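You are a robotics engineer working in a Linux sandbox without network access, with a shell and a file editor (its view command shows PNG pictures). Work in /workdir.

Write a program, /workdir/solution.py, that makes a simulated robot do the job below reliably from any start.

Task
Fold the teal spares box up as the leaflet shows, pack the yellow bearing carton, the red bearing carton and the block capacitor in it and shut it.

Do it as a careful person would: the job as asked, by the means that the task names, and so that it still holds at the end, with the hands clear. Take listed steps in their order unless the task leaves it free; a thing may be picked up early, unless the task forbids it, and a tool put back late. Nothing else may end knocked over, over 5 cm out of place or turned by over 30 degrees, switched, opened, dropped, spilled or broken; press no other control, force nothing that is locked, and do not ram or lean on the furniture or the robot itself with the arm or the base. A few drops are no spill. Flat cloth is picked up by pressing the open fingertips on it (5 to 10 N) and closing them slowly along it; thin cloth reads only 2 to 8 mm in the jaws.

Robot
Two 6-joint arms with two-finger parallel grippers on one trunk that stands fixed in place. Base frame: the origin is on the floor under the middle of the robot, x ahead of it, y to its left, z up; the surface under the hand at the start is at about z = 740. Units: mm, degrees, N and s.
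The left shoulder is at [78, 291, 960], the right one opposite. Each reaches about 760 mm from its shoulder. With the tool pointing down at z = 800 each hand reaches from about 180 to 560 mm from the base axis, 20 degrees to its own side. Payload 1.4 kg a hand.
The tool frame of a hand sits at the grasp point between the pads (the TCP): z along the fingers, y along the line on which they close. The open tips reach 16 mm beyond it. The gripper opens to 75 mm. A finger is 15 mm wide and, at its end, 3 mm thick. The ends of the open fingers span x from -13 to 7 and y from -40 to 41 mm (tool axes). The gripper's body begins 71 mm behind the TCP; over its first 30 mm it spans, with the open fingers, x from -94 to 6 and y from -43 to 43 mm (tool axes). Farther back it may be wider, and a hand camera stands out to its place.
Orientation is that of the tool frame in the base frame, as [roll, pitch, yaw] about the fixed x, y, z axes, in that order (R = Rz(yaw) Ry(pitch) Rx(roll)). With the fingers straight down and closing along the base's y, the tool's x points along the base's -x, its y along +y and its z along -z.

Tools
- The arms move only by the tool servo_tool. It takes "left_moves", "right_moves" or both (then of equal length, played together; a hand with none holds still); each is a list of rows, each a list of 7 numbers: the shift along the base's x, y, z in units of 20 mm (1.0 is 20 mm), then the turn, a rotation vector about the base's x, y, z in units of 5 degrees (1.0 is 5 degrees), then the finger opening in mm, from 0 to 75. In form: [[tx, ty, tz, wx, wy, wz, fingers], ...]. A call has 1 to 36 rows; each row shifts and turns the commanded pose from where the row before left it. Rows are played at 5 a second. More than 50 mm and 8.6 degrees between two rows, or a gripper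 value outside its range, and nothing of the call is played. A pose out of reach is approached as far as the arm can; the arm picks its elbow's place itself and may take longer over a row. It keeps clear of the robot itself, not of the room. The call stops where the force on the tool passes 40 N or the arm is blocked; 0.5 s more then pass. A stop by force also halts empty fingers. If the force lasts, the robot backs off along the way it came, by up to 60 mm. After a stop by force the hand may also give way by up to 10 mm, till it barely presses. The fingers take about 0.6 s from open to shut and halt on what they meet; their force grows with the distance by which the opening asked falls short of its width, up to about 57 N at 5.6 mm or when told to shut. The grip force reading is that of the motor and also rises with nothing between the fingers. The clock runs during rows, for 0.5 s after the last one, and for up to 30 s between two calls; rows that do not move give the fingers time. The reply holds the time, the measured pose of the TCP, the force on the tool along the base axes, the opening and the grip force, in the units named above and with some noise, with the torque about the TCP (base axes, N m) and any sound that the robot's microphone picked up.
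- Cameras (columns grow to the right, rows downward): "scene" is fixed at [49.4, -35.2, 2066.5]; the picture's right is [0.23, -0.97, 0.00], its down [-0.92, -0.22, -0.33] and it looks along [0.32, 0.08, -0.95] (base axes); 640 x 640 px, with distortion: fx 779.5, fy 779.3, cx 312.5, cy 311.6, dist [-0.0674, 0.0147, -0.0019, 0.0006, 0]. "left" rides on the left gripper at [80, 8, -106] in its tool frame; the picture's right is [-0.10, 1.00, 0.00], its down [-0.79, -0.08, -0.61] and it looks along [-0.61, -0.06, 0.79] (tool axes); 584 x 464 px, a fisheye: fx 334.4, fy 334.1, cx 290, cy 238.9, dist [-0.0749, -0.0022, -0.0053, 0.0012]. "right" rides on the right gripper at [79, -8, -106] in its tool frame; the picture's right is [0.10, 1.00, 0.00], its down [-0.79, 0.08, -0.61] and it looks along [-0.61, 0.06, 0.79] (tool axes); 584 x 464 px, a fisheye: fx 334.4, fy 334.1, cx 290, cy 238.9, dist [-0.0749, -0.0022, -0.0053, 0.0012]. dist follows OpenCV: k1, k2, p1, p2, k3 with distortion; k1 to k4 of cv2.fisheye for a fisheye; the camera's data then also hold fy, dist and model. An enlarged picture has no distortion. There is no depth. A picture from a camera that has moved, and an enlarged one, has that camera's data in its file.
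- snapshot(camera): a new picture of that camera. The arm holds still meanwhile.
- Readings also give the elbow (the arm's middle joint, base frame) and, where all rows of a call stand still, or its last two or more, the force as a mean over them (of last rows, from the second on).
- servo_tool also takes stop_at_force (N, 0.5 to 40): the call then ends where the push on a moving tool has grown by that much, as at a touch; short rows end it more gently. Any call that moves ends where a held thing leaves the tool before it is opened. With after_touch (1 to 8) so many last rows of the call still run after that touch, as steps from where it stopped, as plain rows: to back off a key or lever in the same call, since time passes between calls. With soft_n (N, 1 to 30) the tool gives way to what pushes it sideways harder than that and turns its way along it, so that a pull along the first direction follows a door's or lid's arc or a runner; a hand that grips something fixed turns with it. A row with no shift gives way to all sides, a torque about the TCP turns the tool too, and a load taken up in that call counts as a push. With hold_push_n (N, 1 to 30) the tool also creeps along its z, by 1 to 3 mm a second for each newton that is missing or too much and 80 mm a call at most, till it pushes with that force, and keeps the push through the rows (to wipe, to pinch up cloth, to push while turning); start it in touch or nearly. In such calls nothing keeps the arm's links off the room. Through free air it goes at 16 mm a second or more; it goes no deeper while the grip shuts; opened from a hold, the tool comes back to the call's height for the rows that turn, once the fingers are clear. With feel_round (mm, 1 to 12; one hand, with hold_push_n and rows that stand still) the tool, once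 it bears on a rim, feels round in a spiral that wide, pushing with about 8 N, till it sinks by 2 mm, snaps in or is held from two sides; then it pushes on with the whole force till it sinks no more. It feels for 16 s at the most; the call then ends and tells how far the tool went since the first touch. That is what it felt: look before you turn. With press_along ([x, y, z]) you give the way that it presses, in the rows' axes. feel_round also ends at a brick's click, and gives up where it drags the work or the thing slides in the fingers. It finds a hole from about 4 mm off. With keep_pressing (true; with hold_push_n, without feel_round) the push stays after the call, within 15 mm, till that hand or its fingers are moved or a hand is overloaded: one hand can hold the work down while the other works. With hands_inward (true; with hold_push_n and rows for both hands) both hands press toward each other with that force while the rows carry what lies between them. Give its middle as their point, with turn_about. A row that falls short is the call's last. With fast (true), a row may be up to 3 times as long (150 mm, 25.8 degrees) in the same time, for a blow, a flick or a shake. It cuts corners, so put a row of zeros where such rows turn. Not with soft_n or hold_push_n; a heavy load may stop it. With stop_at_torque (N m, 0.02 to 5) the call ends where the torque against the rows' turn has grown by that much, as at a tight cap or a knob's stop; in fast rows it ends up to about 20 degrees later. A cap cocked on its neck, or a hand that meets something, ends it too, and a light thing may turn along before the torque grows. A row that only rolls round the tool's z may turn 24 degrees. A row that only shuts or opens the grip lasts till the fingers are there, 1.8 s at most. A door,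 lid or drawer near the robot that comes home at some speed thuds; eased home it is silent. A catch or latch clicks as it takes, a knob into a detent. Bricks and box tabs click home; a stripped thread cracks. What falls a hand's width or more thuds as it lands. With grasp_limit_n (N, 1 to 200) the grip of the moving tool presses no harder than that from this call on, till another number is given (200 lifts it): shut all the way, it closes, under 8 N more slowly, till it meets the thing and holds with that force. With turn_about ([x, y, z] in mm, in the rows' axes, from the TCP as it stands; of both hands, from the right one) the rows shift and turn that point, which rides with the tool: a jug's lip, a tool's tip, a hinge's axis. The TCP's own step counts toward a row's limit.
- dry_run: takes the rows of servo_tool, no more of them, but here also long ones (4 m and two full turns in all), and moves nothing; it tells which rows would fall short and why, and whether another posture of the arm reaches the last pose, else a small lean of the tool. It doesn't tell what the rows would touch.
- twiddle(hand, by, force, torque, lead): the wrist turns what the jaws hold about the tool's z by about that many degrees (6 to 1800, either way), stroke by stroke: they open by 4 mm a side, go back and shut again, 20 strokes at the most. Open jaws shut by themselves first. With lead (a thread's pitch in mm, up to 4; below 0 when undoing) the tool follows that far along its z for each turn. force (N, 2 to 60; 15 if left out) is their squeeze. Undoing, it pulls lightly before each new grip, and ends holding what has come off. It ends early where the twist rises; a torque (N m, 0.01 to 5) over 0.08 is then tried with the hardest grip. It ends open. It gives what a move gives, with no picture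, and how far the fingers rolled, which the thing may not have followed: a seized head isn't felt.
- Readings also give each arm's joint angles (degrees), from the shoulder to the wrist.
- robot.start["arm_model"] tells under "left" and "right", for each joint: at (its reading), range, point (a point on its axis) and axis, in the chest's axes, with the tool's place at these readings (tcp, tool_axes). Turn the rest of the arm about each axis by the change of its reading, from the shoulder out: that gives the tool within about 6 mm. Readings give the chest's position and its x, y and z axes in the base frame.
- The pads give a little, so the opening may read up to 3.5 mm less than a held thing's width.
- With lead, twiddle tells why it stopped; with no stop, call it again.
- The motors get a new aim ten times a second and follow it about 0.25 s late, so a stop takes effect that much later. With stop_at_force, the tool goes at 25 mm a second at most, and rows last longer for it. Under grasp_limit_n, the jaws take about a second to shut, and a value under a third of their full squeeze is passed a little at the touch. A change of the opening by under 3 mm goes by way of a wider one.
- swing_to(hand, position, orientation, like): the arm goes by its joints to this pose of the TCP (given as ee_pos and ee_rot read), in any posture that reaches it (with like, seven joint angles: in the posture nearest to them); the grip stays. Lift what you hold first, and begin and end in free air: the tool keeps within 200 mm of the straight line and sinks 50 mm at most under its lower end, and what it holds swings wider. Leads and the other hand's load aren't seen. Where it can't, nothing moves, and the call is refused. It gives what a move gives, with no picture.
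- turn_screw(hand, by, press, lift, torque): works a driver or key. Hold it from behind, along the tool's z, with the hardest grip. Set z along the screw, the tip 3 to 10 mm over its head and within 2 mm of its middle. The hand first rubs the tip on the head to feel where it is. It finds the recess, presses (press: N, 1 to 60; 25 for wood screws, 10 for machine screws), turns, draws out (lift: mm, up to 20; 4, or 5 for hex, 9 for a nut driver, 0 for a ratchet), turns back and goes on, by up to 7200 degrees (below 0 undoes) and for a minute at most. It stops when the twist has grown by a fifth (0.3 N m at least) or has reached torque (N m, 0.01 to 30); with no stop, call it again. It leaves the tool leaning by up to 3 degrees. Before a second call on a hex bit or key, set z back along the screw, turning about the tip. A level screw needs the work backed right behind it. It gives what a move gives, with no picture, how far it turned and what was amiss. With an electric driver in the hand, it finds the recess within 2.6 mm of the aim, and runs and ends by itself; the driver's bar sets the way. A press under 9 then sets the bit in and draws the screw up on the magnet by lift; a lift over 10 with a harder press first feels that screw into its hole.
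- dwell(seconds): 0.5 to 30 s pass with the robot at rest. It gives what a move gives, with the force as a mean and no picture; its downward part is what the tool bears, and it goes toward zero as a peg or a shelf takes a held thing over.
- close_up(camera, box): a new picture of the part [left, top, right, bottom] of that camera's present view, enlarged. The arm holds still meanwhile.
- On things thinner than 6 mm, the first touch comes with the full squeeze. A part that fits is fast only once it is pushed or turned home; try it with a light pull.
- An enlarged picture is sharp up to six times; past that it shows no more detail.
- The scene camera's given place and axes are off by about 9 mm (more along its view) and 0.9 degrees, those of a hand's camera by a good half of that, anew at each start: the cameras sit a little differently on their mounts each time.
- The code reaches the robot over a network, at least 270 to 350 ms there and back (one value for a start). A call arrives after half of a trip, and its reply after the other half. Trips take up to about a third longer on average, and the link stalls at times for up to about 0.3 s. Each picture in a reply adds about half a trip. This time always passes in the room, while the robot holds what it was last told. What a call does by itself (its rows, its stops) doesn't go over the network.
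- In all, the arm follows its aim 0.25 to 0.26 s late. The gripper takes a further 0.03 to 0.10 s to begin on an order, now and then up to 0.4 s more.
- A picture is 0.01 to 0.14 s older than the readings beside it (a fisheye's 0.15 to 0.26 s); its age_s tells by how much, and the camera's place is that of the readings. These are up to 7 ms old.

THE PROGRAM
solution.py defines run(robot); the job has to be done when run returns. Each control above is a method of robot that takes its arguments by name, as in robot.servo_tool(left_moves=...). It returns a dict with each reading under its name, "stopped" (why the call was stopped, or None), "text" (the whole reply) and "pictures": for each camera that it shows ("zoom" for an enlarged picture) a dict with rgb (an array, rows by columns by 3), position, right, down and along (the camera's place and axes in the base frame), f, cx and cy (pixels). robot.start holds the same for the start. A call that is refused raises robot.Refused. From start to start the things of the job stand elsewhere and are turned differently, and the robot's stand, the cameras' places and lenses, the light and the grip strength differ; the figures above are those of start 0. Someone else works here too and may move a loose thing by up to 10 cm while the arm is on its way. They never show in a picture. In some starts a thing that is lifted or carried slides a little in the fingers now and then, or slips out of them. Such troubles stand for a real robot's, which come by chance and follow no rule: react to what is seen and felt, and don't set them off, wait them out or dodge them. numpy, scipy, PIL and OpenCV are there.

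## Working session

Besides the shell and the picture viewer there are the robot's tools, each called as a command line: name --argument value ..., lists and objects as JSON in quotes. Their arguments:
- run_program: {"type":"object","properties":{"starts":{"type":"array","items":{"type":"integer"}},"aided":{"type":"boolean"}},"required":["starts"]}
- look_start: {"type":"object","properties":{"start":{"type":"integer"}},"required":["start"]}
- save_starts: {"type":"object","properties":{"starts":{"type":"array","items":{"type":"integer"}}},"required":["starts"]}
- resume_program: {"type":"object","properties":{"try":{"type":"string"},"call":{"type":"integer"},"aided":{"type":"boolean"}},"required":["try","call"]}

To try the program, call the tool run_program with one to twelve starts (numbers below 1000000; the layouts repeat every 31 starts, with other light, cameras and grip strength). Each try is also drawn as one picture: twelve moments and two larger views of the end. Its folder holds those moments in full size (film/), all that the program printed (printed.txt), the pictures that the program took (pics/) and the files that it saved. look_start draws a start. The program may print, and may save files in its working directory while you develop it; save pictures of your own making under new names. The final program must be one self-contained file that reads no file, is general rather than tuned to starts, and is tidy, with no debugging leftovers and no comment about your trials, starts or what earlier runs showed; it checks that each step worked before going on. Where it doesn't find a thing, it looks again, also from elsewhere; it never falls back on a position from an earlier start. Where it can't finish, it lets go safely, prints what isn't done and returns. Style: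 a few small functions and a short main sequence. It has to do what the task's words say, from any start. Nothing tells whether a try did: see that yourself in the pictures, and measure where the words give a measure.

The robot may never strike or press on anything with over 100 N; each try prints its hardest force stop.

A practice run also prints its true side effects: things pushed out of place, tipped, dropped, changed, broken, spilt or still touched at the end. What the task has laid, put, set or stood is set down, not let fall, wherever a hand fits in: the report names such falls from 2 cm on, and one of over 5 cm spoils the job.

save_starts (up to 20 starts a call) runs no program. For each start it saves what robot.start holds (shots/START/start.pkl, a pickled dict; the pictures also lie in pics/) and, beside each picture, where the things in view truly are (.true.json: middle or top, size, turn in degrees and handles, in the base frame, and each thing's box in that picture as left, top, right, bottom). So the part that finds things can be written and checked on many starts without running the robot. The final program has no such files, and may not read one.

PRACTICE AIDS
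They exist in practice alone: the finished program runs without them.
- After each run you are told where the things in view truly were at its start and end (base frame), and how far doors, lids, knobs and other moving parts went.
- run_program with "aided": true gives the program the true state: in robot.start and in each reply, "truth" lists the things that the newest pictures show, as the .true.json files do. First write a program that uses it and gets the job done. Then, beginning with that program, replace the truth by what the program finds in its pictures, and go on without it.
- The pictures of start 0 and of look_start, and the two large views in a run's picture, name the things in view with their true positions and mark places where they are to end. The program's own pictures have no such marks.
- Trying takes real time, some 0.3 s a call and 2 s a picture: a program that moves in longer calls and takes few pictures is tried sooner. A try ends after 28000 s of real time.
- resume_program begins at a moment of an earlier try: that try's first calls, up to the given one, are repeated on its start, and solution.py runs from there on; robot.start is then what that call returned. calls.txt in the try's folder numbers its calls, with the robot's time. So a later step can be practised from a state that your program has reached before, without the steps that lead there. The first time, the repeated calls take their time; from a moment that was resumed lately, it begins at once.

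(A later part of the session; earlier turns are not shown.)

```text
truly, parts that move: teal spares box right front ear turns from 90 (shut) to 0 (open) degrees: -0 at the start, -21.5 to 155.6 on the way, 89.6 at the end; teal spares box wall top turns from 90 (shut) to 0 (open) degrees: -0 at the start, -0.3 to 97.3 on the way, 88.6 at the end; teal spares box inner wall turns from 90 (shut) to 0 (open) degrees: -0 at the start, -0 to 111.1 on the way, 90.6 at the end; teal spares box front wall turns from 90 (shut) to 0 (open) degrees: -0 at the start, -0.1 to 90.7 on the way, 89.4 at the end; teal spares box right side turns from 90 (shut) to 0 (open) degrees: -0 at the start, -0.1 to 143.8 on the way, 89.4 at the end; teal spares box left side turns from 90 (shut) to 0 (open) degrees: -0 at the start, -0 to 144.5 on the way, 89.4 at the end; teal spares box left front ear turns from 90 (shut) to 0 (open) degrees: -0 at the start, -23.3 to 154.7 on the way, 89.6 at the end; teal spares box right back ear turns from 90 (shut) to 0 (open) degrees: 0 at the start, -19.4 to 155 on the way, 89.4 at the end

start 163: the program ran to its end; ended at 994 s after 431 calls; force stops 0; side effects: none; picture: runs/052_start163/film.png
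truly, at the start (base frame, mm): teal spares box middle [490.0, -126.0, 741.0], turned 10.0 degrees; bearing carton middle [505.0, 255.0, 748.0], turned 77.0 degrees; teal spares box inside top [490.0, -124.0, 743.0], turned 10.0 degrees; bearing carton middle [604.0, 102.0, 748.0], turned 28.0 degrees; block capacitor middle [397.0, -317.0, 750.0], turned -80.0 degrees; teal spares box left side middle [391.0, -143.0, 741.0], turned to -0.0 degrees (shut 90.0, open 0.0); teal spares box left front ear middle [407.0, -239.0, 741.0], turned to -0.0 degrees (shut 90.0, open 0.0); teal spares box left back ear middle [375.0, -49.0, 741.0], turned to 0.0 degrees (shut 90.0, open 0.0); teal spares box front wall middle [506.0, -220.0, 741.0], turned to -0.0 degrees (shut 90.0, open 0.0); teal spares box wall top middle [511.0, -247.0, 741.0], turned to -0.0 degrees (shut 90.0, open 0.0); teal spares box back wall middle [474.0, -32.0, 741.0], turned to -0.0 degrees (shut 90.0, open 0.0); teal spares box inner wall middle [515.0, -274.0, 741.0], turned to 0.0 degrees (shut 90.0, open 0.0); teal spares box left lid wing middle [370.0, 46.0, 741.0], turned to 0.0 degrees (shut 90.0, open 0.0); teal spares box right side middle [590.0, -109.0, 741.0], turned to -0.0 degrees (shut 90.0, open 0.0); teal spares box lid middle [459.0, 58.0, 741.0], turned to 0.0 degrees (shut 90.0, open 0.0); teal spares box right front ear middle [606.0, -205.0, 741.0], turned to -0.0 degrees (shut 90.0, open 0.0)
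truly, at the end (base frame, mm): teal spares box middle [338.0, 95.0, 741.0], turned -172.0 degrees; teal spares box wall top middle [329.0, 163.0, 790.0], turned to 88.8 degrees (shut 90.0, open 0.0); teal spares box front wall middle [328.0, 166.0, 766.0], turned to 89.4 degrees (shut 90.0, open 0.0); teal spares box inner wall middle [329.0, 159.0, 766.0], turned to 90.3 degrees (shut 90.0, open 0.0); teal spares box right front ear middle [282.0, 156.0, 766.0], turned to 89.6 degrees (shut 90.0, open 0.0); teal spares box lid middle [338.0, 88.0, 788.0], turned to 94.1 degrees (shut 90.0, open 0.0); teal spares box left side middle [414.0, 105.0, 766.0], turned to 89.5 degrees (shut 90.0, open 0.0); teal spares box right side middle [261.0, 85.0, 766.0], turned to 89.5 degrees (shut 90.0, open 0.0); teal spares box right lid wing middle [267.0, 81.0, 769.0], turned to 92.5 degrees (shut 90.0, open 0.0); teal spares box back wall middle [347.0, 23.0, 766.0], turned to 87.5 degrees (shut 90.0, open 0.0); teal spares box right back ear middle [297.0, 20.0, 766.0], turned to 89.4 degrees (shut 90.0, open 0.0); box leaflet middle [753.0, 239.0, 873.0], turned -90.0 degrees
truly, parts that move: teal spares box left side turns from 90 (shut) to 0 (open) degrees: -0 at the start, -0.1 to 146.3 on the way, 89.5 at the end; teal spares box left front ear turns from 90 (shut) to 0 (open) degrees: -0 at the start, -27.9 to 154.7 on the way, 89.6 at the end; teal spares box left back ear turns from 90 (shut) to 0 (open) degrees: 0 at the start, -27.9 to 155.4 on the way, 89.4 at the end; teal spares box front wall turns from 90 (shut) to 0 (open) degrees: -0 at the start, -2.9 to 90.6 on the way, 89.4 at the end; teal spares box wall top turns from 90 (shut) to 0 (open) degrees: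 -0 at the start, -0.3 to 97.3 on the way, 88.8 at the end; teal spares box back wall turns from 90 (shut) to 0 (open) degrees: -0 at the start, -2.3 to 90.5 on the way, 87.5 at the end; teal spares box inner wall turns from 90 (shut) to 0 (open) degrees: 0 at the start, 0 to 110.9 on the way, 90.3 at the end; teal spares box left lid wing turns from 90 (shut) to 0 (open) degrees: 0 at the start, 0 to 172 on the way, 92.2 at the end

start 164: the program ran to its end; ended at 792 s after 475 calls; force stops 0; side effects: none; picture: runs/052_start164/film.png
truly, at the start (base frame, mm): teal spares box middle [306.0, -44.0, 741.0], turned -174.0 degrees; bearing carton middle [220.0, 192.0, 748.0], turned -89.0 degrees; teal spares box inside top [306.0, -45.0, 743.0], turned -174.0 degrees; bearing carton middle [538.0, 162.0, 748.0], turned 14.0 degrees; block capacitor middle [430.0, -473.0, 750.0], turned 19.0 degrees; teal spares box front wall middle [296.0, 52.0, 741.0], turned to -0.0 degrees (shut 90.0, open 0.0); teal spares box wall top middle [293.0, 79.0, 741.0], turned to -0.0 degrees (shut 90.0, open 0.0); teal spares box inner wall middle [290.0, 106.0, 741.0], turned to 0.0 degrees (shut 90.0, open 0.0); teal spares box right front ear middle [196.0, 43.0, 741.0], turned to -0.0 degrees (shut 90.0, open 0.0); teal spares box lid middle [325.0, -229.0, 741.0], turned to 0.0 degrees (shut 90.0, open 0.0); teal spares box back wall middle [316.0, -139.0, 741.0], turned to -0.0 degrees (shut 90.0, open 0.0); teal spares box right side middle [206.0, -54.0, 741.0], turned to -0.0 degrees (shut 90.0, open 0.0); teal spares box left lid wing middle [415.0, -223.0, 741.0], turned to 0.0 degrees (shut 90.0, open 0.0); teal spares box left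 front ear middle [396.0, 64.0, 741.0], turned to -0.0 degrees (shut 90.0, open 0.0); teal spares box left back ear middle [416.0, -128.0, 741.0], turned to 0.0 degrees (shut 90.0, open 0.0); teal spares box right lid wing middle [236.0, -241.0, 741.0], turned to 0.0 degrees (shut 90.0, open 0.0)
truly, at the end (base frame, mm): teal spares box middle [306.0, -44.0, 741.0], turned -174.0 degrees; teal spares box inside top [306.0, -45.0, 743.0], turned -174.0 degrees; bearing carton middle [538.0, 162.0, 748.0], turned 14.0 degrees; block capacitor middle [430.0, -473.0, 750.0], turned 19.0 degrees; teal spares box lid flap middle [334.0, -314.0, 741.0], turned to 0.0 degrees (shut 90.0, open 0.0); teal spares box lid middle [325.0, -229.0, 741.0], turned to 0.0 degrees (shut 90.0, open 0.0); teal spares box right lid wing middle [236.0, -241.0, 741.0], turned to 0.0 degrees (shut 90.0, open 0.0); teal spares box left lid wing middle [415.0, -223.0, 741.0], turned to 0.0 degrees (shut 90.0, open 0.0); teal spares box back wall middle [316.0, -139.0, 741.0], turned to -0.0 degrees (shut 90.0, open 0.0); teal spares box inner wall middle [290.0, 106.0, 741.0], turned to 0.0 degrees (shut 90.0, open 0.0); teal spares box right back ear middle [216.0, -149.0, 741.0], turned to 0.0 degrees (shut 90.0, open 0.0); teal spares box left back ear middle [416.0, -128.0, 741.0], turned to 0.0 degrees (shut 90.0, open 0.0); teal spares box wall top middle [293.0, 79.0, 741.0], turned to -0.0 degrees (shut 90.0, open 0.0); teal spares box left front ear middle [396.0, 64.0, 741.0], turned to -0.0 degrees (shut 90.0, open 0.0); teal spares box front wall middle [296.0, 52.0, 741.0], turned to -0.0 degrees (shut 90.0, open 0.0); teal spares box right side middle [206.0, -54.0, 741.0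], turned to -0.0 degrees (shut 90.0, open 0.0)
truly, parts that move: teal spares box front wall turns from 90 (shut) to 0 (open) degrees: -0 at the start, -0 to -0 on the way, -0 at the end; teal spares box wall top turns from 90 (shut) to 0 (open) degrees: -0 at the start, -0 to -0 on the way, -0 at the end; teal spares box inner wall turns from 90 (shut) to 0 (open) degrees: 0 at the start, 0 to 0 on the way, 0 at the end; teal spares box right front ear turns from 90 (shut) to 0 (open) degrees: -0 at the start, -0 to -0 on the way, -0 at the end; teal spares box lid turns from 90 (shut) to 0 (open) degrees: 0 at the start, 0 to 0 on the way, 0 at the end; teal spares box back wall turns from 90 (shut) to 0 (open) degrees: -0 at the start, -0 to -0 on the way, -0 at the end; teal spares box right side turns from 90 (shut) to 0 (open) degrees: -0 at the start, -0 to -0 on the way, -0 at the end; teal spares box left lid wing turns from 90 (shut) to 0 (open) degrees: 0 at the start, 0 to 0 on the way, 0 at the end
Stopped, as the yellow bearing carton was not found. Not done: fold the right side, fold the left side, fold the left back ear, fold the right back ear, fold the left front ear, fold the right front ear, fold the front wall, fold the left wing, fold the right wing, fold the flap, pack the yellow bearing carton, pack the red bearing carton, pack the block capacitor, shut the lid

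start 165: the program ran to its end; ended at 908 s after 403 calls; force stops 0; side effects: none; picture: runs/052_start165/film.png
truly, at the start (base frame, mm): teal spares box middle [460.0, 64.0, 741.0], turned -154.0 degrees; bearing carton middle [610.0, 295.0, 748.0], turned -73.0 degrees; teal spares box inside top [461.0, 62.0, 743.0], turned -154.0 degrees; bearing carton middle [472.0, 277.0, 748.0], turned -136.0 degrees; block capacitor middle [399.0, -334.0, 750.0], turned -139.0 degrees; teal spares box right front ear middle [327.0, 107.0, 741.0], turned to -0.0 degrees (shut 90.0, open 0.0); teal spares box inner wall middle [394.0, 199.0, 741.0], turned to 0.0 degrees (shut 90.0, open 0.0); teal spares box wall top middle [406.0, 174.0, 741.0], turned to -0.0 degrees (shut 90.0, open 0.0); teal spares box front wall middle [418.0, 150.0, 741.0], turned to -0.0 degrees (shut 90.0, open 0.0); teal spares box right back ear middle [412.0, -66.0, 741.0], turned to 0.0 degrees (shut 90.0, open 0.0); teal spares box right lid wing middle [463.0, -146.0, 741.0], turned to 0.0 degrees (shut 90.0, open 0.0); teal spares box right side middle [370.0, 19.0, 741.0], turned to -0.0 degrees (shut 90.0, open 0.0); teal spares box left front ear middle [508.0, 196.0, 741.0], turned to -0.0 degrees (shut 90.0, open 0.0); teal spares box back wall middle [503.0, -22.0, 741.0], turned to -0.0 degrees (shut 90.0, open 0.0); teal spares box lid middle [543.0, -103.0, 741.0], turned to 0.0 degrees (shut 90.0, open 0.0); teal spares box left side middle [551.0, 108.0, 741.0], turned to -0.0 degrees (shut 90.0, open 0.0)
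truly, at the end (base frame, mm): teal spares box middle [364.0, 99.0, 741.0], turned -172.0 degrees; bearing carton middle [331.0, 115.0, 751.0], turned -172.0 degrees; teal spares box inside top [364.0, 97.0, 743.0], turned -172.0 degrees; bearing carton middle [392.0, 117.0, 751.0], turned -171.0 degrees; teal spares box wall top middle [354.0, 167.0, 790.0], turned to 88.3 degrees (shut 90.0, open 0.0); teal spares box front wall middle [354.0, 170.0, 766.0], turned to 89.4 degrees (shut 90.0, open 0.0); teal spares box inner wall middle [355.0, 163.0, 766.0], turned to 90.8 degrees (shut 90.0, open 0.0); teal spares box left front ear middle [401.0, 173.0, 766.0], turned to 89.6 degrees (shut 90.0, open 0.0); teal spares box lid middle [365.0, 92.0, 788.0], turned to 93.4 degrees (shut 90.0, open 0.0); teal spares box right lid wing middle [294.0, 85.0, 770.0], turned to 91.9 degrees (shut 90.0, open 0.0); teal spares box right side middle [288.0, 88.0, 766.0], turned to 89.4 degrees (shut 90.0, open 0.0); teal spares box left side middle [440.0, 110.0, 766.0], turned to 89.6 degrees (shut 90.0, open 0.0); teal spares box right back ear middle [324.0, 24.0, 766.0], turned to 89.4 degrees (shut 90.0, open 0.0); teal spares box back wall middle [374.0, 27.0, 766.0], turned to 87.4 degrees (shut 90.0, open 0.0); teal spares box left back ear middle [423.0, 38.0, 766.0], turned to 89.4 degrees (shut 90.0, open 0.0)
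truly, parts that move: teal spares box right front ear turns from 90 (shut) to 0 (open) degrees: -0 at the start, -19.7 to 155.3 on the way, 89.6 at the end; teal spares box inner wall turns from 90 (shut) to 0 (open) degrees: 0 at the start, 0 to 111.4 on the way, 90.8 at the end; teal spares box wall top turns from 90 (shut) to 0 (open) degrees: -0 at the start, -0.2 to 97.6 on the way, 88.3 at the end; teal spares box front wall turns from 90 (shut) to 0 (open) degrees: -0 at the start, -1.1 to 90.7 on the way, 89.4 at the end; teal spares box right back ear turns from 90 (shut) to 0 (open) degrees: 0 at the start, -17.4 to 155.2 on the way, 89.4 at the end; teal spares box right lid wing turns from 90 (shut) to 0 (open) degrees: 0 at the start, 0 to 169.4 on the way, 91.9 at the end; teal spares box right side turns from 90 (shut) to 0 (open) degrees: -0 at the start, -0 to 143.1 on the way, 89.4 at the end; teal spares box left front ear turns from 90 (shut) to 0 (open) degrees: -0 at the start, -27.9 to 155.6 on the way, 89.6 at the end

start 166: the program ran to its end; ended at 997 s after 448 calls; force stops 1, the hardest at 40 N; side effects: none; picture: runs/052_start166/film.png
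truly, at the start (base frame, mm): teal spares box middle [301.0, -67.0, 741.0], turned -87.0 degrees; bearing carton middle [217.0, 287.0, 748.0], turned -35.0 degrees; teal spares box inside top [303.0, -67.0, 743.0], turned -87.0 degrees; bearing carton middle [518.0, 201.0, 748.0], turned 47.0 degrees; block capacitor middle [539.0, -318.0, 750.0], turned -1.0 degrees; teal spares box right side middle [306.0, -168.0, 741.0], turned to -0.0 degrees (shut 90.0, open 0.0); teal spares box right front ear middle [209.0, -172.0, 741.0], turned to -0.0 degrees (shut 90.0, open 0.0); teal spares box right back ear middle [401.0, -163.0, 741.0], turned to 0.0 degrees (shut 90.0, open 0.0); teal spares box front wall middle [206.0, -72.0, 741.0], turned to -0.0 degrees (shut 90.0, open 0.0); teal spares box back wall middle [397.0, -62.0, 741.0], turned to -0.0 degrees (shut 90.0, open 0.0); teal spares box left side middle [296.0, 33.0, 741.0], turned to -0.0 degrees (shut 90.0, open 0.0); teal spares box wall top middle [178.0, -73.0, 741.0], turned to -0.0 degrees (shut 90.0, open 0.0); teal spares box left front ear middle [199.0, 28.0, 741.0], turned to -0.0 degrees (shut 90.0, open 0.0); teal spares box inner wall middle [151.0, -75.0, 741.0], turned to 0.0 degrees (shut 90.0, open 0.0); teal spares box left back ear middle [391.0, 38.0, 741.0], turned to 0.0 degrees (shut 90.0, open 0.0); teal spares box right lid wing middle [495.0, -148.0, 741.0], turned to 0.0 degrees (shut 90.0, open 0.0)
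truly, at the end (base frame, mm): teal spares box middle [356.0, 82.0, 741.0], turned -176.0 degrees; teal spares box inside top [356.0, 80.0, 743.0], turned -176.0 degrees; bearing carton middle [385.0, 101.0, 751.0], turned 5.0 degrees; teal spares box wall top middle [352.0, 150.0, 790.0], turned to 88.1 degrees (shut 90.0, open 0.0); teal spares box front wall middle [352.0, 154.0, 766.0], turned to 89.4 degrees (shut 90.0, open 0.0); teal spares box inner wall middle [352.0, 147.0, 766.0], turned to 91.0 degrees (shut 90.0, open 0.0); teal spares box left front ear middle [399.0, 153.0, 766.0], turned to 89.6 degrees (shut 90.0, open 0.0); teal spares box lid middle [357.0, 75.0, 789.0], turned to 93.3 degrees (shut 90.0, open 0.0); teal spares box right lid wing middle [286.0, 73.0, 770.0], turned to 93.4 degrees (shut 90.0, open 0.0); teal spares box right side middle [280.0, 77.0, 766.0], turned to 89.3 degrees (shut 90.0, open 0.0); teal spares box left lid wing middle [427.0, 82.0, 770.0], turned to 92.8 degrees (shut 90.0, open 0.0); teal spares box left side middle [433.0, 87.0, 766.0], turned to 89.3 degrees (shut 90.0, open 0.0); teal spares box right back ear middle [311.0, 10.0, 766.0], turned to 89.4 degrees (shut 90.0, open 0.0); teal spares box back wall middle [361.0, 10.0, 766.0], turned to 87.4 degrees (shut 90.0, open 0.0); teal spares box left back ear middle [410.0, 17.0, 766.0], turned to 89.4 degrees (shut 90.0, open 0.0); box leaflet middle [692.0, 326.0, 873.0], turned -93.0 degrees
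truly, parts that move: teal spares box right side turns from 90 (shut) to 0 (open) degrees: -0 at the start, -0 to 142.9 on the way, 89.3 at the end; teal spares box right front ear turns from 90 (shut) to 0 (open) degrees: -0 at the start, -19.1 to 155.9 on the way, 89.6 at the end; teal spares box right back ear turns from 90 (shut) to 0 (open) degrees: 0 at the start, -19 to 155.4 on the way, 89.4 at the end; teal spares box front wall turns from 90 (shut) to 0 (open) degrees: -0 at the start, -1.3 to 90.7 on the way, 89.4 at the end; teal spares box back wall turns from 90 (shut) to 0 (open) degrees: -0 at the start, -2.4 to 90.5 on the way, 87.4 at the end; teal spares box left side turns from 90 (shut) to 0 (open) degrees: -0 at the start, -0.1 to 144.3 on the way, 89.3 at the end; teal spares box wall top turns from 90 (shut) to 0 (open) degrees: -0 at the start, -0.2 to 97.6 on the way, 88.1 at the end; teal spares box left front ear turns from 90 (shut) to 0 (open) degrees: -0 at the start, -22.7 to 154.8 on the way, 89.6 at the end

start 168: the program ran to its end; ended at 956 s after 433 calls; force stops 0; side effects: none; picture: runs/052_start168/film.png
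truly, at the start (base frame, mm): teal spares box middle [425.0, -50.0, 741.0], turned -100.0 degrees; bearing carton middle [650.0, 260.0, 748.0], turned -152.0 degrees; teal spares box inside top [426.0, -50.0, 743.0], turned -100.0 degrees; bearing carton middle [395.0, 227.0, 748.0], turned -174.0 degrees; block capacitor middle [459.0, -247.0, 750.0], turned -63.0 degrees; teal spares box left front ear middle [346.0, 66.0, 741.0], turned to -0.0 degrees (shut 90.0, open 0.0); teal spares box inner wall middle [277.0, -24.0, 741.0], turned to 0.0 degrees (shut 90.0, open 0.0); teal spares box wall top middle [303.0, -28.0, 741.0], turned to -0.0 degrees (shut 90.0, open 0.0); teal spares box right front ear middle [311.0, -132.0, 741.0], turned to -0.0 degrees (shut 90.0, open 0.0); teal spares box front wall middle [330.0, -33.0, 741.0], turned to -0.0 degrees (shut 90.0, open 0.0); teal spares box left side middle [442.0, 50.0, 741.0], turned to -0.0 degrees (shut 90.0, open 0.0); teal spares box right side middle [407.0, -149.0, 741.0], turned to -0.0 degrees (shut 90.0, open 0.0); teal spares box left back ear middle [536.0, 33.0, 741.0], turned to 0.0 degrees (shut 90.0, open 0.0); teal spares box right back ear middle [501.0, -165.0, 741.0], turned to 0.0 degrees (shut 90.0, open 0.0); teal spares box back wall middle [519.0, -66.0, 741.0], turned to -0.0 degrees (shut 90.0, open 0.0); teal spares box left lid wing middle [626.0, 7.0, 741.0], turned to 0.0 degrees (shut 90.0, open 0.0)
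truly, at the end (base frame, mm): teal spares box middle [366.0, 89.0, 741.0], turned -175.0 degrees; bearing carton middle [334.0, 102.0, 751.0], turned -176.0 degrees; teal spares box wall top middle [360.0, 157.0, 790.0], turned to 89.0 degrees (shut 90.0, open 0.0); teal spares box front wall middle [360.0, 161.0, 766.0], turned to 89.4 degrees (shut 90.0, open 0.0); teal spares box inner wall middle [360.0, 153.0, 766.0], turned to 90.1 degrees (shut 90.0, open 0.0); teal spares box lid middle [366.0, 82.0, 787.0], turned to 94.2 degrees (shut 90.0, open 0.0); teal spares box right side middle [289.0, 82.0, 766.0], turned to 89.5 degrees (shut 90.0, open 0.0); teal spares box right lid wing middle [295.0, 78.0, 769.0], turned to 90.6 degrees (shut 90.0, open 0.0); teal spares box left lid wing middle [437.0, 90.0, 769.0], turned to 93.9 degrees (shut 90.0, open 0.0); teal spares box left side middle [442.0, 95.0, 766.0], turned to 89.5 degrees (shut 90.0, open 0.0); teal spares box right back ear middle [322.0, 17.0, 766.0], turned to 89.4 degrees (shut 90.0, open 0.0); teal spares box back wall middle [372.0, 17.0, 766.0], turned to 87.5 degrees (shut 90.0, open 0.0); teal spares box left back ear middle [421.0, 25.0, 766.0], turned to 89.4 degrees (shut 90.0, open 0.0)
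truly, parts that move: teal spares box left front ear turns from 90 (shut) to 0 (open) degrees: -0 at the start, -20.3 to 154.6 on the way, 89.6 at the end; teal spares box inner wall turns from 90 (shut) to 0 (open) degrees: 0 at the start, 0 to 110.7 on the way, 90.1 at the end; teal spares box wall top turns from 90 (shut) to 0 (open) degrees: -0 at the start, -0.3 to 97.5 on the way, 89 at the end; teal spares box right front ear turns from 90 (shut) to 0 (open) degrees: -0 at the start, -19.4 to 154.9 on the way, 89.6 at the end; teal spares box front wall turns from 90 (shut) to 0 (open) degrees: -0 at the start, -3.9 to 90.8 on the way, 89.4 at the end; teal spares box left side turns from 90 (shut) to 0 (open) degrees: -0 at the start, -0 to 143.4 on the way, 89.5 at the end; teal spares box right side turns from 90 (shut) to 0 (open) degrees: -0 at the start, -0.1 to 143 on the way, 89.5 at the end; teal spares box left back ear turns from 90 (shut) to 0 (open) degrees: 0 at the start, -20.2 to 155.5 on the way, 89.4 at the end

start 170: the program ran to its end; ended at 969 s after 440 calls; force stops 0; side effects: none; picture: runs/052_start170/film.png
truly, at the start (base frame, mm): teal spares box middle [472.0, -115.0, 741.0], turned -109.0 degrees; bearing carton middle [400.0, 142.0, 748.0], turned 14.0 degrees; teal spares box inside top [473.0, -116.0, 743.0], turned -109.0 degrees; bearing carton middle [489.0, 52.0, 748.0], turned 81.0 degrees; block capacitor middle [240.0, -287.0, 750.0], turned -129.0 degrees; teal spares box right front ear middle [347.0, -179.0, 741.0], turned to -0.0 degrees (shut 90.0, open 0.0); teal spares box right side middle [439.0, -211.0, 741.0], turned to -0.0 degrees (shut 90.0, open 0.0); teal spares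 box front wall middle [381.0, -84.0, 741.0], turned to -0.0 degrees (shut 90.0, open 0.0); teal spares box wall top middle [355.0, -75.0, 741.0], turned to -0.0 degrees (shut 90.0, open 0.0); teal spares box inner wall middle [330.0, -67.0, 741.0], turned to 0.0 degrees (shut 90.0, open 0.0); teal spares box right back ear middle [529.0, -241.0, 741.0], turned to 0.0 degrees (shut 90.0, open 0.0); teal spares box back wall middle [562.0, -146.0, 741.0], turned to -0.0 degrees (shut 90.0, open 0.0); teal spares box left front ear middle [412.0, 11.0, 741.0], turned to -0.0 degrees (shut 90.0, open 0.0); teal spares box left side middle [504.0, -20.0, 741.0], turned to -0.0 degrees (shut 90.0, open 0.0); teal spares box right lid wing middle [622.0, -262.0, 741.0], turned to 0.0 degrees (shut 90.0, open 0.0); teal spares box left back ear middle [594.0, -51.0, 741.0], turned to 0.0 degrees (shut 90.0, open 0.0)
truly, at the end (base frame, mm): teal spares box middle [358.0, 88.0, 741.0], turned -174.0 degrees; bearing carton middle [384.0, 108.0, 751.0], turned 97.0 degrees; teal spares box wall top middle [351.0, 156.0, 790.0], turned to 89.9 degrees (shut 90.0, open 0.0); teal spares box front wall middle [351.0, 160.0, 766.0], turned to 89.4 degrees (shut 90.0, open 0.0); teal spares box inner wall middle [352.0, 153.0, 766.0], turned to 89.3 degrees (shut 90.0, open 0.0); teal spares box lid middle [359.0, 81.0, 788.0], turned to 93.7 degrees (shut 90.0, open 0.0); teal spares box right lid wing middle [288.0, 76.0, 770.0], turned to 92.8 degrees (shut 90.0, open 0.0); teal spares box right side middle [282.0, 80.0, 766.0], turned to 89.4 degrees (shut 90.0, open 0.0); teal spares box left lid wing middle [430.0, 91.0, 770.0], turned to 92.4 degrees (shut 90.0, open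 0.0); teal spares box left side middle [435.0, 96.0, 766.0], turned to 89.4 degrees (shut 90.0, open 0.0); teal spares box back wall middle [366.0, 16.0, 766.0], turned to 87.4 degrees (shut 90.0, open 0.0); teal spares box right back ear middle [316.0, 15.0, 766.0], turned to 89.4 degrees (shut 90.0, open 0.0); teal spares box left back ear middle [415.0, 25.0, 766.0], turned to 89.4 degrees (shut 90.0, open 0.0); box leaflet middle [677.0, 246.0, 873.0], turned -81.0 degrees
truly, parts that move: teal spares box right front ear turns from 90 (shut) to 0 (open) degrees: -0 at the start, -19.5 to 155.9 on the way, 89.6 at the end; teal spares box right side turns from 90 (shut) to 0 (open) degrees: -0 at the start, -0 to 143 on the way, 89.4 at the end; teal spares box front wall turns from 90 (shut) to 0 (open) degrees: -0 at the start, -0.9 to 90.6 on the way, 89.4 at the end; teal spares box wall top turns from 90 (shut) to 0 (open) degrees: -0 at the start, -0.2 to 97.5 on the way, 89.9 at the end; teal spares box inner wall turns from 90 (shut) to 0 (open) degrees: 0 at the start, 0 to 110 on the way, 89.3 at the end; teal spares box right back ear turns from 90 (shut) to 0 (open) degrees: 0 at the start, -18.4 to 155.2 on the way, 89.4 at the end; teal spares box back wall turns from 90 (shut) to 0 (open) degrees: -0 at the start, -0.8 to 90.5 on the way, 87.4 at the end; teal spares box left front ear turns from 90 (shut) to 0 (open) degrees: -0 at the start, -24.9 to 153.8 on the way, 89.6 at the end

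start 173: the program ran to its end; ended at 1060 s after 476 calls; force stops 1, the hardest at 40 N; side effects: none; picture: runs/052_start173/film.png
truly, at the start (base frame, mm): teal spares box middle [343.0, -24.0, 741.0], turned 166.0 degrees; bearing carton middle [475.0, 174.0, 748.0], turned -21.0 degrees; teal spares box inside top [342.0, -25.0, 743.0], turned 166.0 degrees; bearing carton middle [595.0, 101.0, 748.0], turned 10.0 degrees; block capacitor middle [723.0, -255.0, 750.0], turned 32.0 degrees; teal spares box left lid wing middle [385.0, -229.0, 741.0], turned to 0.0 degrees (shut 90.0, open 0.0); teal spares box lid middle [299.0, -205.0, 741.0], turned to -0.0 degrees (shut 90.0, open 0.0); teal spares box back wall middle [320.0, -117.0, 741.0], turned to -0.0 degrees (shut 90.0, open 0.0); teal spares box left back ear middle [418.0, -140.0, 741.0], turned to 0.0 degrees (shut 90.0, open 0.0); teal spares box lid flap middle [278.0, -288.0, 741.0], turned to 0.0 degrees (shut 90.0, open 0.0); teal spares box right lid wing middle [210.0, -186.0, 741.0], turned to 0.0 degrees (shut 90.0, open 0.0); teal spares box left side middle [441.0, -48.0, 741.0], turned to -0.0 degrees (shut 90.0, open 0.0); teal spares box right back ear middle [223.0, -92.0, 741.0], turned to 0.0 degrees (shut 90.0, open 0.0); teal spares box right side middle [245.0, 0.0, 741.0], turned to -0.0 degrees (shut 90.0, open 0.0); teal spares box front wall middle [366.0, 69.0, 741.0], turned to -0.0 degrees (shut 90.0, open 0.0); teal spares box left front ear middle [464.0, 47.0, 741.0], turned to -0.0 degrees (shut 90.0, open 0.0)
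truly, at the end (base frame, mm): teal spares box middle [359.0, 90.0, 741.0], turned -174.0 degrees; bearing carton middle [328.0, 101.0, 751.0], turned 7.0 degrees; teal spares box wall top middle [352.0, 158.0, 790.0], turned to 86.8 degrees (shut 90.0, open 0.0); teal spares box front wall middle [352.0, 162.0, 766.0], turned to 89.4 degrees (shut 90.0, open 0.0); teal spares box inner wall middle [353.0, 154.0, 766.0], turned to 92.3 degrees (shut 90.0, open 0.0); teal spares box right front ear middle [305.0, 153.0, 766.0], turned to 89.6 degrees (shut 90.0, open 0.0); teal spares box left front ear middle [400.0, 163.0, 766.0], turned to 89.6 degrees (shut 90.0, open 0.0); teal spares box lid middle [360.0, 83.0, 788.0], turned to 94.1 degrees (shut 90.0, open 0.0); teal spares box right side middle [283.0, 82.0, 766.0], turned to 89.5 degrees (shut 90.0, open 0.0); teal spares box right lid wing middle [289.0, 78.0, 769.0], turned to 93.2 degrees (shut 90.0, open 0.0); teal spares box left side middle [436.0, 98.0, 766.0], turned to 89.5 degrees (shut 90.0, open 0.0); teal spares box right back ear middle [317.0, 17.0, 766.0], turned to 89.5 degrees (shut 90.0, open 0.0); teal spares box back wall middle [367.0, 18.0, 766.0], turned to 87.5 degrees (shut 90.0, open 0.0); teal spares box left back ear middle [416.0, 27.0, 766.0], turned to 89.4 degrees (shut 90.0, open 0.0)
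truly, parts that move: teal spares box left lid wing turns from 90 (shut) to 0 (open) degrees: 0 at the start, 0 to 172 on the way, 95.4 at the end; teal spares box lid turns from 90 (shut) to 0 (open) degrees: -0 at the start, -0.3 to 94.1 on the way, 94.1 at the end; teal spares box back wall turns from 90 (shut) to 0 (open) degrees: -0 at the start, -3.1 to 90.5 on the way, 87.5 at the end; teal spares box left back ear turns from 90 (shut) to 0 (open) degrees: 0 at the start, -25.2 to 153.2 on the way, 89.4 at the end; teal spares box lid flap turns from 90 (shut) to 0 (open) degrees: 0 at the start, 0 to 112.5 on the way, 85.6 at the end; teal spares box right lid wing turns from 90 (shut) to 0 (open) degrees: 0 at the start, 0 to 172 on the way, 93.2 at the end; teal spares box left side turns from 90 (shut) to 0 (open) degrees: -0 at the start, -0 to 145.2 on the way, 89.5 at the end; teal spares box right back ear turns from 90 (shut) to 0 (open) degrees: 0 at the start, -18.3 to 155.5 on the way, 89.5 at the end

start 180: the program ran to its end; ended at 914 s after 420 calls; force stops 0; side effects: none; picture: runs/052_start180/film.png
truly, at the start (base frame, mm): teal spares box middle [415.0, 31.0, 741.0], turned -110.0 degrees; bearing carton middle [606.0, 188.0, 748.0], turned 129.0 degrees; teal spares box inside top [417.0, 30.0, 743.0], turned -110.0 degrees; bearing carton middle [510.0, 224.0, 748.0], turned -103.0 degrees; block capacitor middle [733.0, -196.0, 750.0], turned 12.0 degrees; teal spares box left front ear middle [358.0, 159.0, 741.0], turned to -0.0 degrees (shut 90.0, open 0.0); teal spares box right front ear middle [289.0, -30.0, 741.0], turned to -0.0 degrees (shut 90.0, open 0.0); teal spares box right side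 middle [381.0, -64.0, 741.0], turned to -0.0 degrees (shut 90.0, open 0.0); teal spares box left side middle [450.0, 125.0, 741.0], turned to -0.0 degrees (shut 90.0, open 0.0); teal spares box wall top middle [300.0, 73.0, 741.0], turned to -0.0 degrees (shut 90.0, open 0.0); teal spares box front wall middle [325.0, 64.0, 741.0], turned to -0.0 degrees (shut 90.0, open 0.0); teal spares box inner wall middle [274.0, 82.0, 741.0], turned to -0.0 degrees (shut 90.0, open 0.0); teal spares box right back ear middle [470.0, -96.0, 741.0], turned to 0.0 degrees (shut 90.0, open 0.0); teal spares box back wall middle [505.0, -2.0, 741.0], turned to -0.0 degrees (shut 90.0, open 0.0); teal spares box left back ear middle [539.0, 92.0, 741.0], turned to 0.0 degrees (shut 90.0, open 0.0); teal spares box right lid wing middle [562.0, -119.0, 741.0], turned to 0.0 degrees (shut 90.0, open 0.0)
truly, at the end (base frame, mm): teal spares box middle [348.0, 80.0, 741.0], turned -176.0 degrees; bearing carton middle [316.0, 96.0, 751.0], turned 96.0 degrees; teal spares box inside top [348.0, 79.0, 743.0], turned -176.0 degrees; bearing carton middle [373.0, 105.0, 751.0], turned -174.0 degrees; teal spares box wall top middle [343.0, 149.0, 790.0], turned to 87.6 degrees (shut 90.0, open 0.0); teal spares box front wall middle [343.0, 152.0, 766.0], turned to 89.4 degrees (shut 90.0, open 0.0); teal spares box inner wall middle [343.0, 145.0, 766.0], turned to 91.5 degrees (shut 90.0, open 0.0); teal spares box left front ear middle [390.0, 152.0, 766.0], turned to 89.6 degrees (shut 90.0, open 0.0); teal spares box lid middle [348.0, 73.0, 788.0], turned to 93.7 degrees (shut 90.0, open 0.0); teal spares box right side middle [271.0, 75.0, 766.0], turned to 89.4 degrees (shut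 90.0, open 0.0); teal spares box right lid wing middle [277.0, 71.0, 770.0], turned to 92.1 degrees (shut 90.0, open 0.0); teal spares box left lid wing middle [419.0, 81.0, 770.0], turned to 92.9 degrees (shut 90.0, open 0.0); teal spares box left side middle [425.0, 86.0, 766.0], turned to 89.4 degrees (shut 90.0, open 0.0); teal spares box right back ear middle [303.0, 9.0, 766.0], turned to 89.4 degrees (shut 90.0, open 0.0); teal spares box back wall middle [353.0, 8.0, 766.0], turned to 87.4 degrees (shut 90.0, open 0.0); teal spares box left back ear middle [403.0, 16.0, 766.0], turned to 89.4 degrees (shut 90.0, open 0.0)
truly, parts that move: teal spares box left front ear turns from 90 (shut) to 0 (open) degrees: -0 at the start, -22.6 to 151.6 on the way, 89.6 at the end; teal spares box right front ear turns from 90 (shut) to 0 (open) degrees: -0 at the start, -19.8 to 155.3 on the way, 89.6 at the end; teal spares box right side turns from 90 (shut) to 0 (open) degrees: -0 at the start, -0.1 to 143.1 on the way, 89.4 at the end; teal spares box left side turns from 90 (shut) to 0 (open) degrees: -0 at the start, -0 to 144.3 on the way, 89.4 at the end; teal spares box wall top turns from 90 (shut) to 0 (open) degrees: -0 at the start, -0.3 to 94.8 on the way, 87.6 at the end; teal spares box front wall turns from 90 (shut) to 0 (open) degrees: -0 at the start, -1.2 to 90.7 on the way, 89.4 at the end; teal spares box inner wall turns from 90 (shut) to 0 (open) degrees: -0 at the start, -0 to 111.6 on the way, 91.5 at the end; teal spares box right back ear turns from 90 (shut) to 0 (open) degrees: 0 at the start, -18.2 to 155.5 on the way, 89.4 at the end

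start 188: the program ran to its end; ended at 949 s after 424 calls; force stops 0; side effects: none; picture: runs/052_start188/film.png
truly, at the start (base frame, mm): teal spares box middle [372.0, -83.0, 741.0], turned -165.0 degrees; bearing carton middle [370.0, 264.0, 748.0], turned -143.0 degrees; teal spares box inside top [373.0, -85.0, 743.0], turned -165.0 degrees; bearing carton middle [503.0, 168.0, 748.0], turned -81.0 degrees; block capacitor middle [595.0, -90.0, 750.0], turned 53.0 degrees; teal spares box right side middle [275.0, -109.0, 741.0], turned to -0.0 degrees (shut 90.0, open 0.0); teal spares box right back ear middle [300.0, -201.0, 741.0], turned to 0.0 degrees (shut 90.0, open 0.0); teal spares box back wall middle [398.0, -175.0, 741.0], turned to -0.0 degrees (shut 90.0, open 0.0); teal spares box inner wall middle [333.0, 62.0, 741.0], turned to 0.0 degrees (shut 90.0, open 0.0); teal spares box right front ear middle [250.0, -15.0, 741.0], turned to -0.0 degrees (shut 90.0, open 0.0); teal spares box front wall middle [347.0, 9.0, 741.0], turned to -0.0 degrees (shut 90.0, open 0.0); teal spares box wall top middle [340.0, 36.0, 741.0], turned to -0.0 degrees (shut 90.0, open 0.0); teal spares box right lid wing middle [335.0, -289.0, 741.0], turned to 0.0 degrees (shut 90.0, open 0.0); teal spares box lid middle [421.0, -263.0, 741.0], turned to 0.0 degrees (shut 90.0, open 0.0); teal spares box left side middle [470.0, -57.0, 741.0], turned to -0.0 degrees (shut 90.0, open 0.0); teal spares box left back ear middle [494.0, -148.0, 741.0], turned to 0.0 degrees (shut 90.0, open 0.0)
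truly, at the end (base frame, mm): teal spares box middle [365.0, 91.0, 741.0], turned -177.0 degrees; teal spares box wall top middle [362.0, 160.0, 790.0], turned to 88.4 degrees (shut 90.0, open 0.0); teal spares box front wall middle [362.0, 163.0, 766.0], turned to 89.4 degrees (shut 90.0, open 0.0); teal spares box right front ear middle [314.0, 157.0, 766.0], turned to 89.6 degrees (shut 90.0, open 0.0); teal spares box inner wall middle [362.0, 156.0, 766.0], turned to 90.7 degrees (shut 90.0, open 0.0); teal spares box left front ear middle [409.0, 162.0, 766.0], turned to 89.6 degrees (shut 90.0, open 0.0); teal spares box lid middle [365.0, 84.0, 789.0], turned to 93.3 degrees (shut 90.0, open 0.0); teal spares box right lid wing middle [294.0, 83.0, 770.0], turned to 93.1 degrees (shut 90.0, open 0.0); teal spares box right side middle [288.0, 88.0, 766.0], turned to 89.3 degrees (shut 90.0, open 0.0); teal spares box left side middle [442.0, 95.0, 766.0], turned to 89.3 degrees (shut 90.0, open 0.0); teal spares box right back ear middle [319.0, 20.0, 766.0], turned to 89.4 degrees (shut 90.0, open 0.0); teal spares box back wall middle [368.0, 19.0, 766.0], turned to 87.4 degrees (shut 90.0, open 0.0); teal spares box left back ear middle [418.0, 25.0, 766.0], turned to 89.4 degrees (shut 90.0, open 0.0); box leaflet middle [674.0, 205.0, 873.0], turned -94.0 degrees
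truly, parts that move: teal spares box right side turns from 90 (shut) to 0 (open) degrees: -0 at the start, -0 to 143.1 on the way, 89.3 at the end; teal spares box right back ear turns from 90 (shut) to 0 (open) degrees: 0 at the start, -18.1 to 155.3 on the way, 89.4 at the end; teal spares box back wall turns from 90 (shut) to 0 (open) degrees: -0 at the start, -1.1 to 90.5 on the way, 87.4 at the end; teal spares box inner wall turns from 90 (shut) to 0 (open) degrees: 0 at the start, 0 to 110.2 on the way, 90.7 at the end; teal spares box right front ear turns from 90 (shut) to 0 (open) degrees: -0 at the start, -19.8 to 155.4 on the way, 89.6 at the end; teal spares box front wall turns from 90 (shut) to 0 (open) degrees: -0 at the start, -1 to 90.6 on the way, 89.4 at the end; teal spares box wall top turns from 90 (shut) to 0 (open) degrees: -0 at the start, -0.2 to 97.4 on the way, 88.4 at the end; teal spares box right lid wing turns from 90 (shut) to 0 (open) degrees: 0 at the start, 0 to 172 on the way, 93.1 at the end
```

```bash
cd /workdir; ls runs/052_start164; cat runs/052_start164/printed.txt | head -50; ls runs/052_start164/pics | head -30; ls runs/052_start164/pics | wc -l; wc -l src/*.py
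```

```text
calls.txt
film
film.png
pics
printed.txt
solution.py
Stopped, as the yellow bearing carton was not found. Not done: fold the right side, fold the left side, fold the left back ear, fold the right back ear, fold the left front ear, fold the right front ear, fold the front wall, fold the left wing, fold the right wing, fold the flap, pack the yellow bearing carton, pack the red bearing carton, pack the block capacitor, shut the lid
000_left.json
000_left.png
000_right.json
000_right.png
000_scene.json
000_scene.png
005_zoom.json
005_zoom.png
007_zoom.json
007_zoom.png
008_left.json
008_left.png
012_zoom.json
012_zoom.png
015_zoom.json
015_zoom.png
016_right.json
016_right.png
017_left.json
017_left.png
018_right.json
018_right.png
021_left.json
021_left.png
023_right.json
023_right.png
026_left.json
026_left.png
028_right.json
028_right.png
488
  291 src/a_base.py
  347 src/b_box.py
  402 src/c_cell.py
  422 src/d_fold.py
  240 src/e_items.py
  143 src/f_main.py
 1845 total
```

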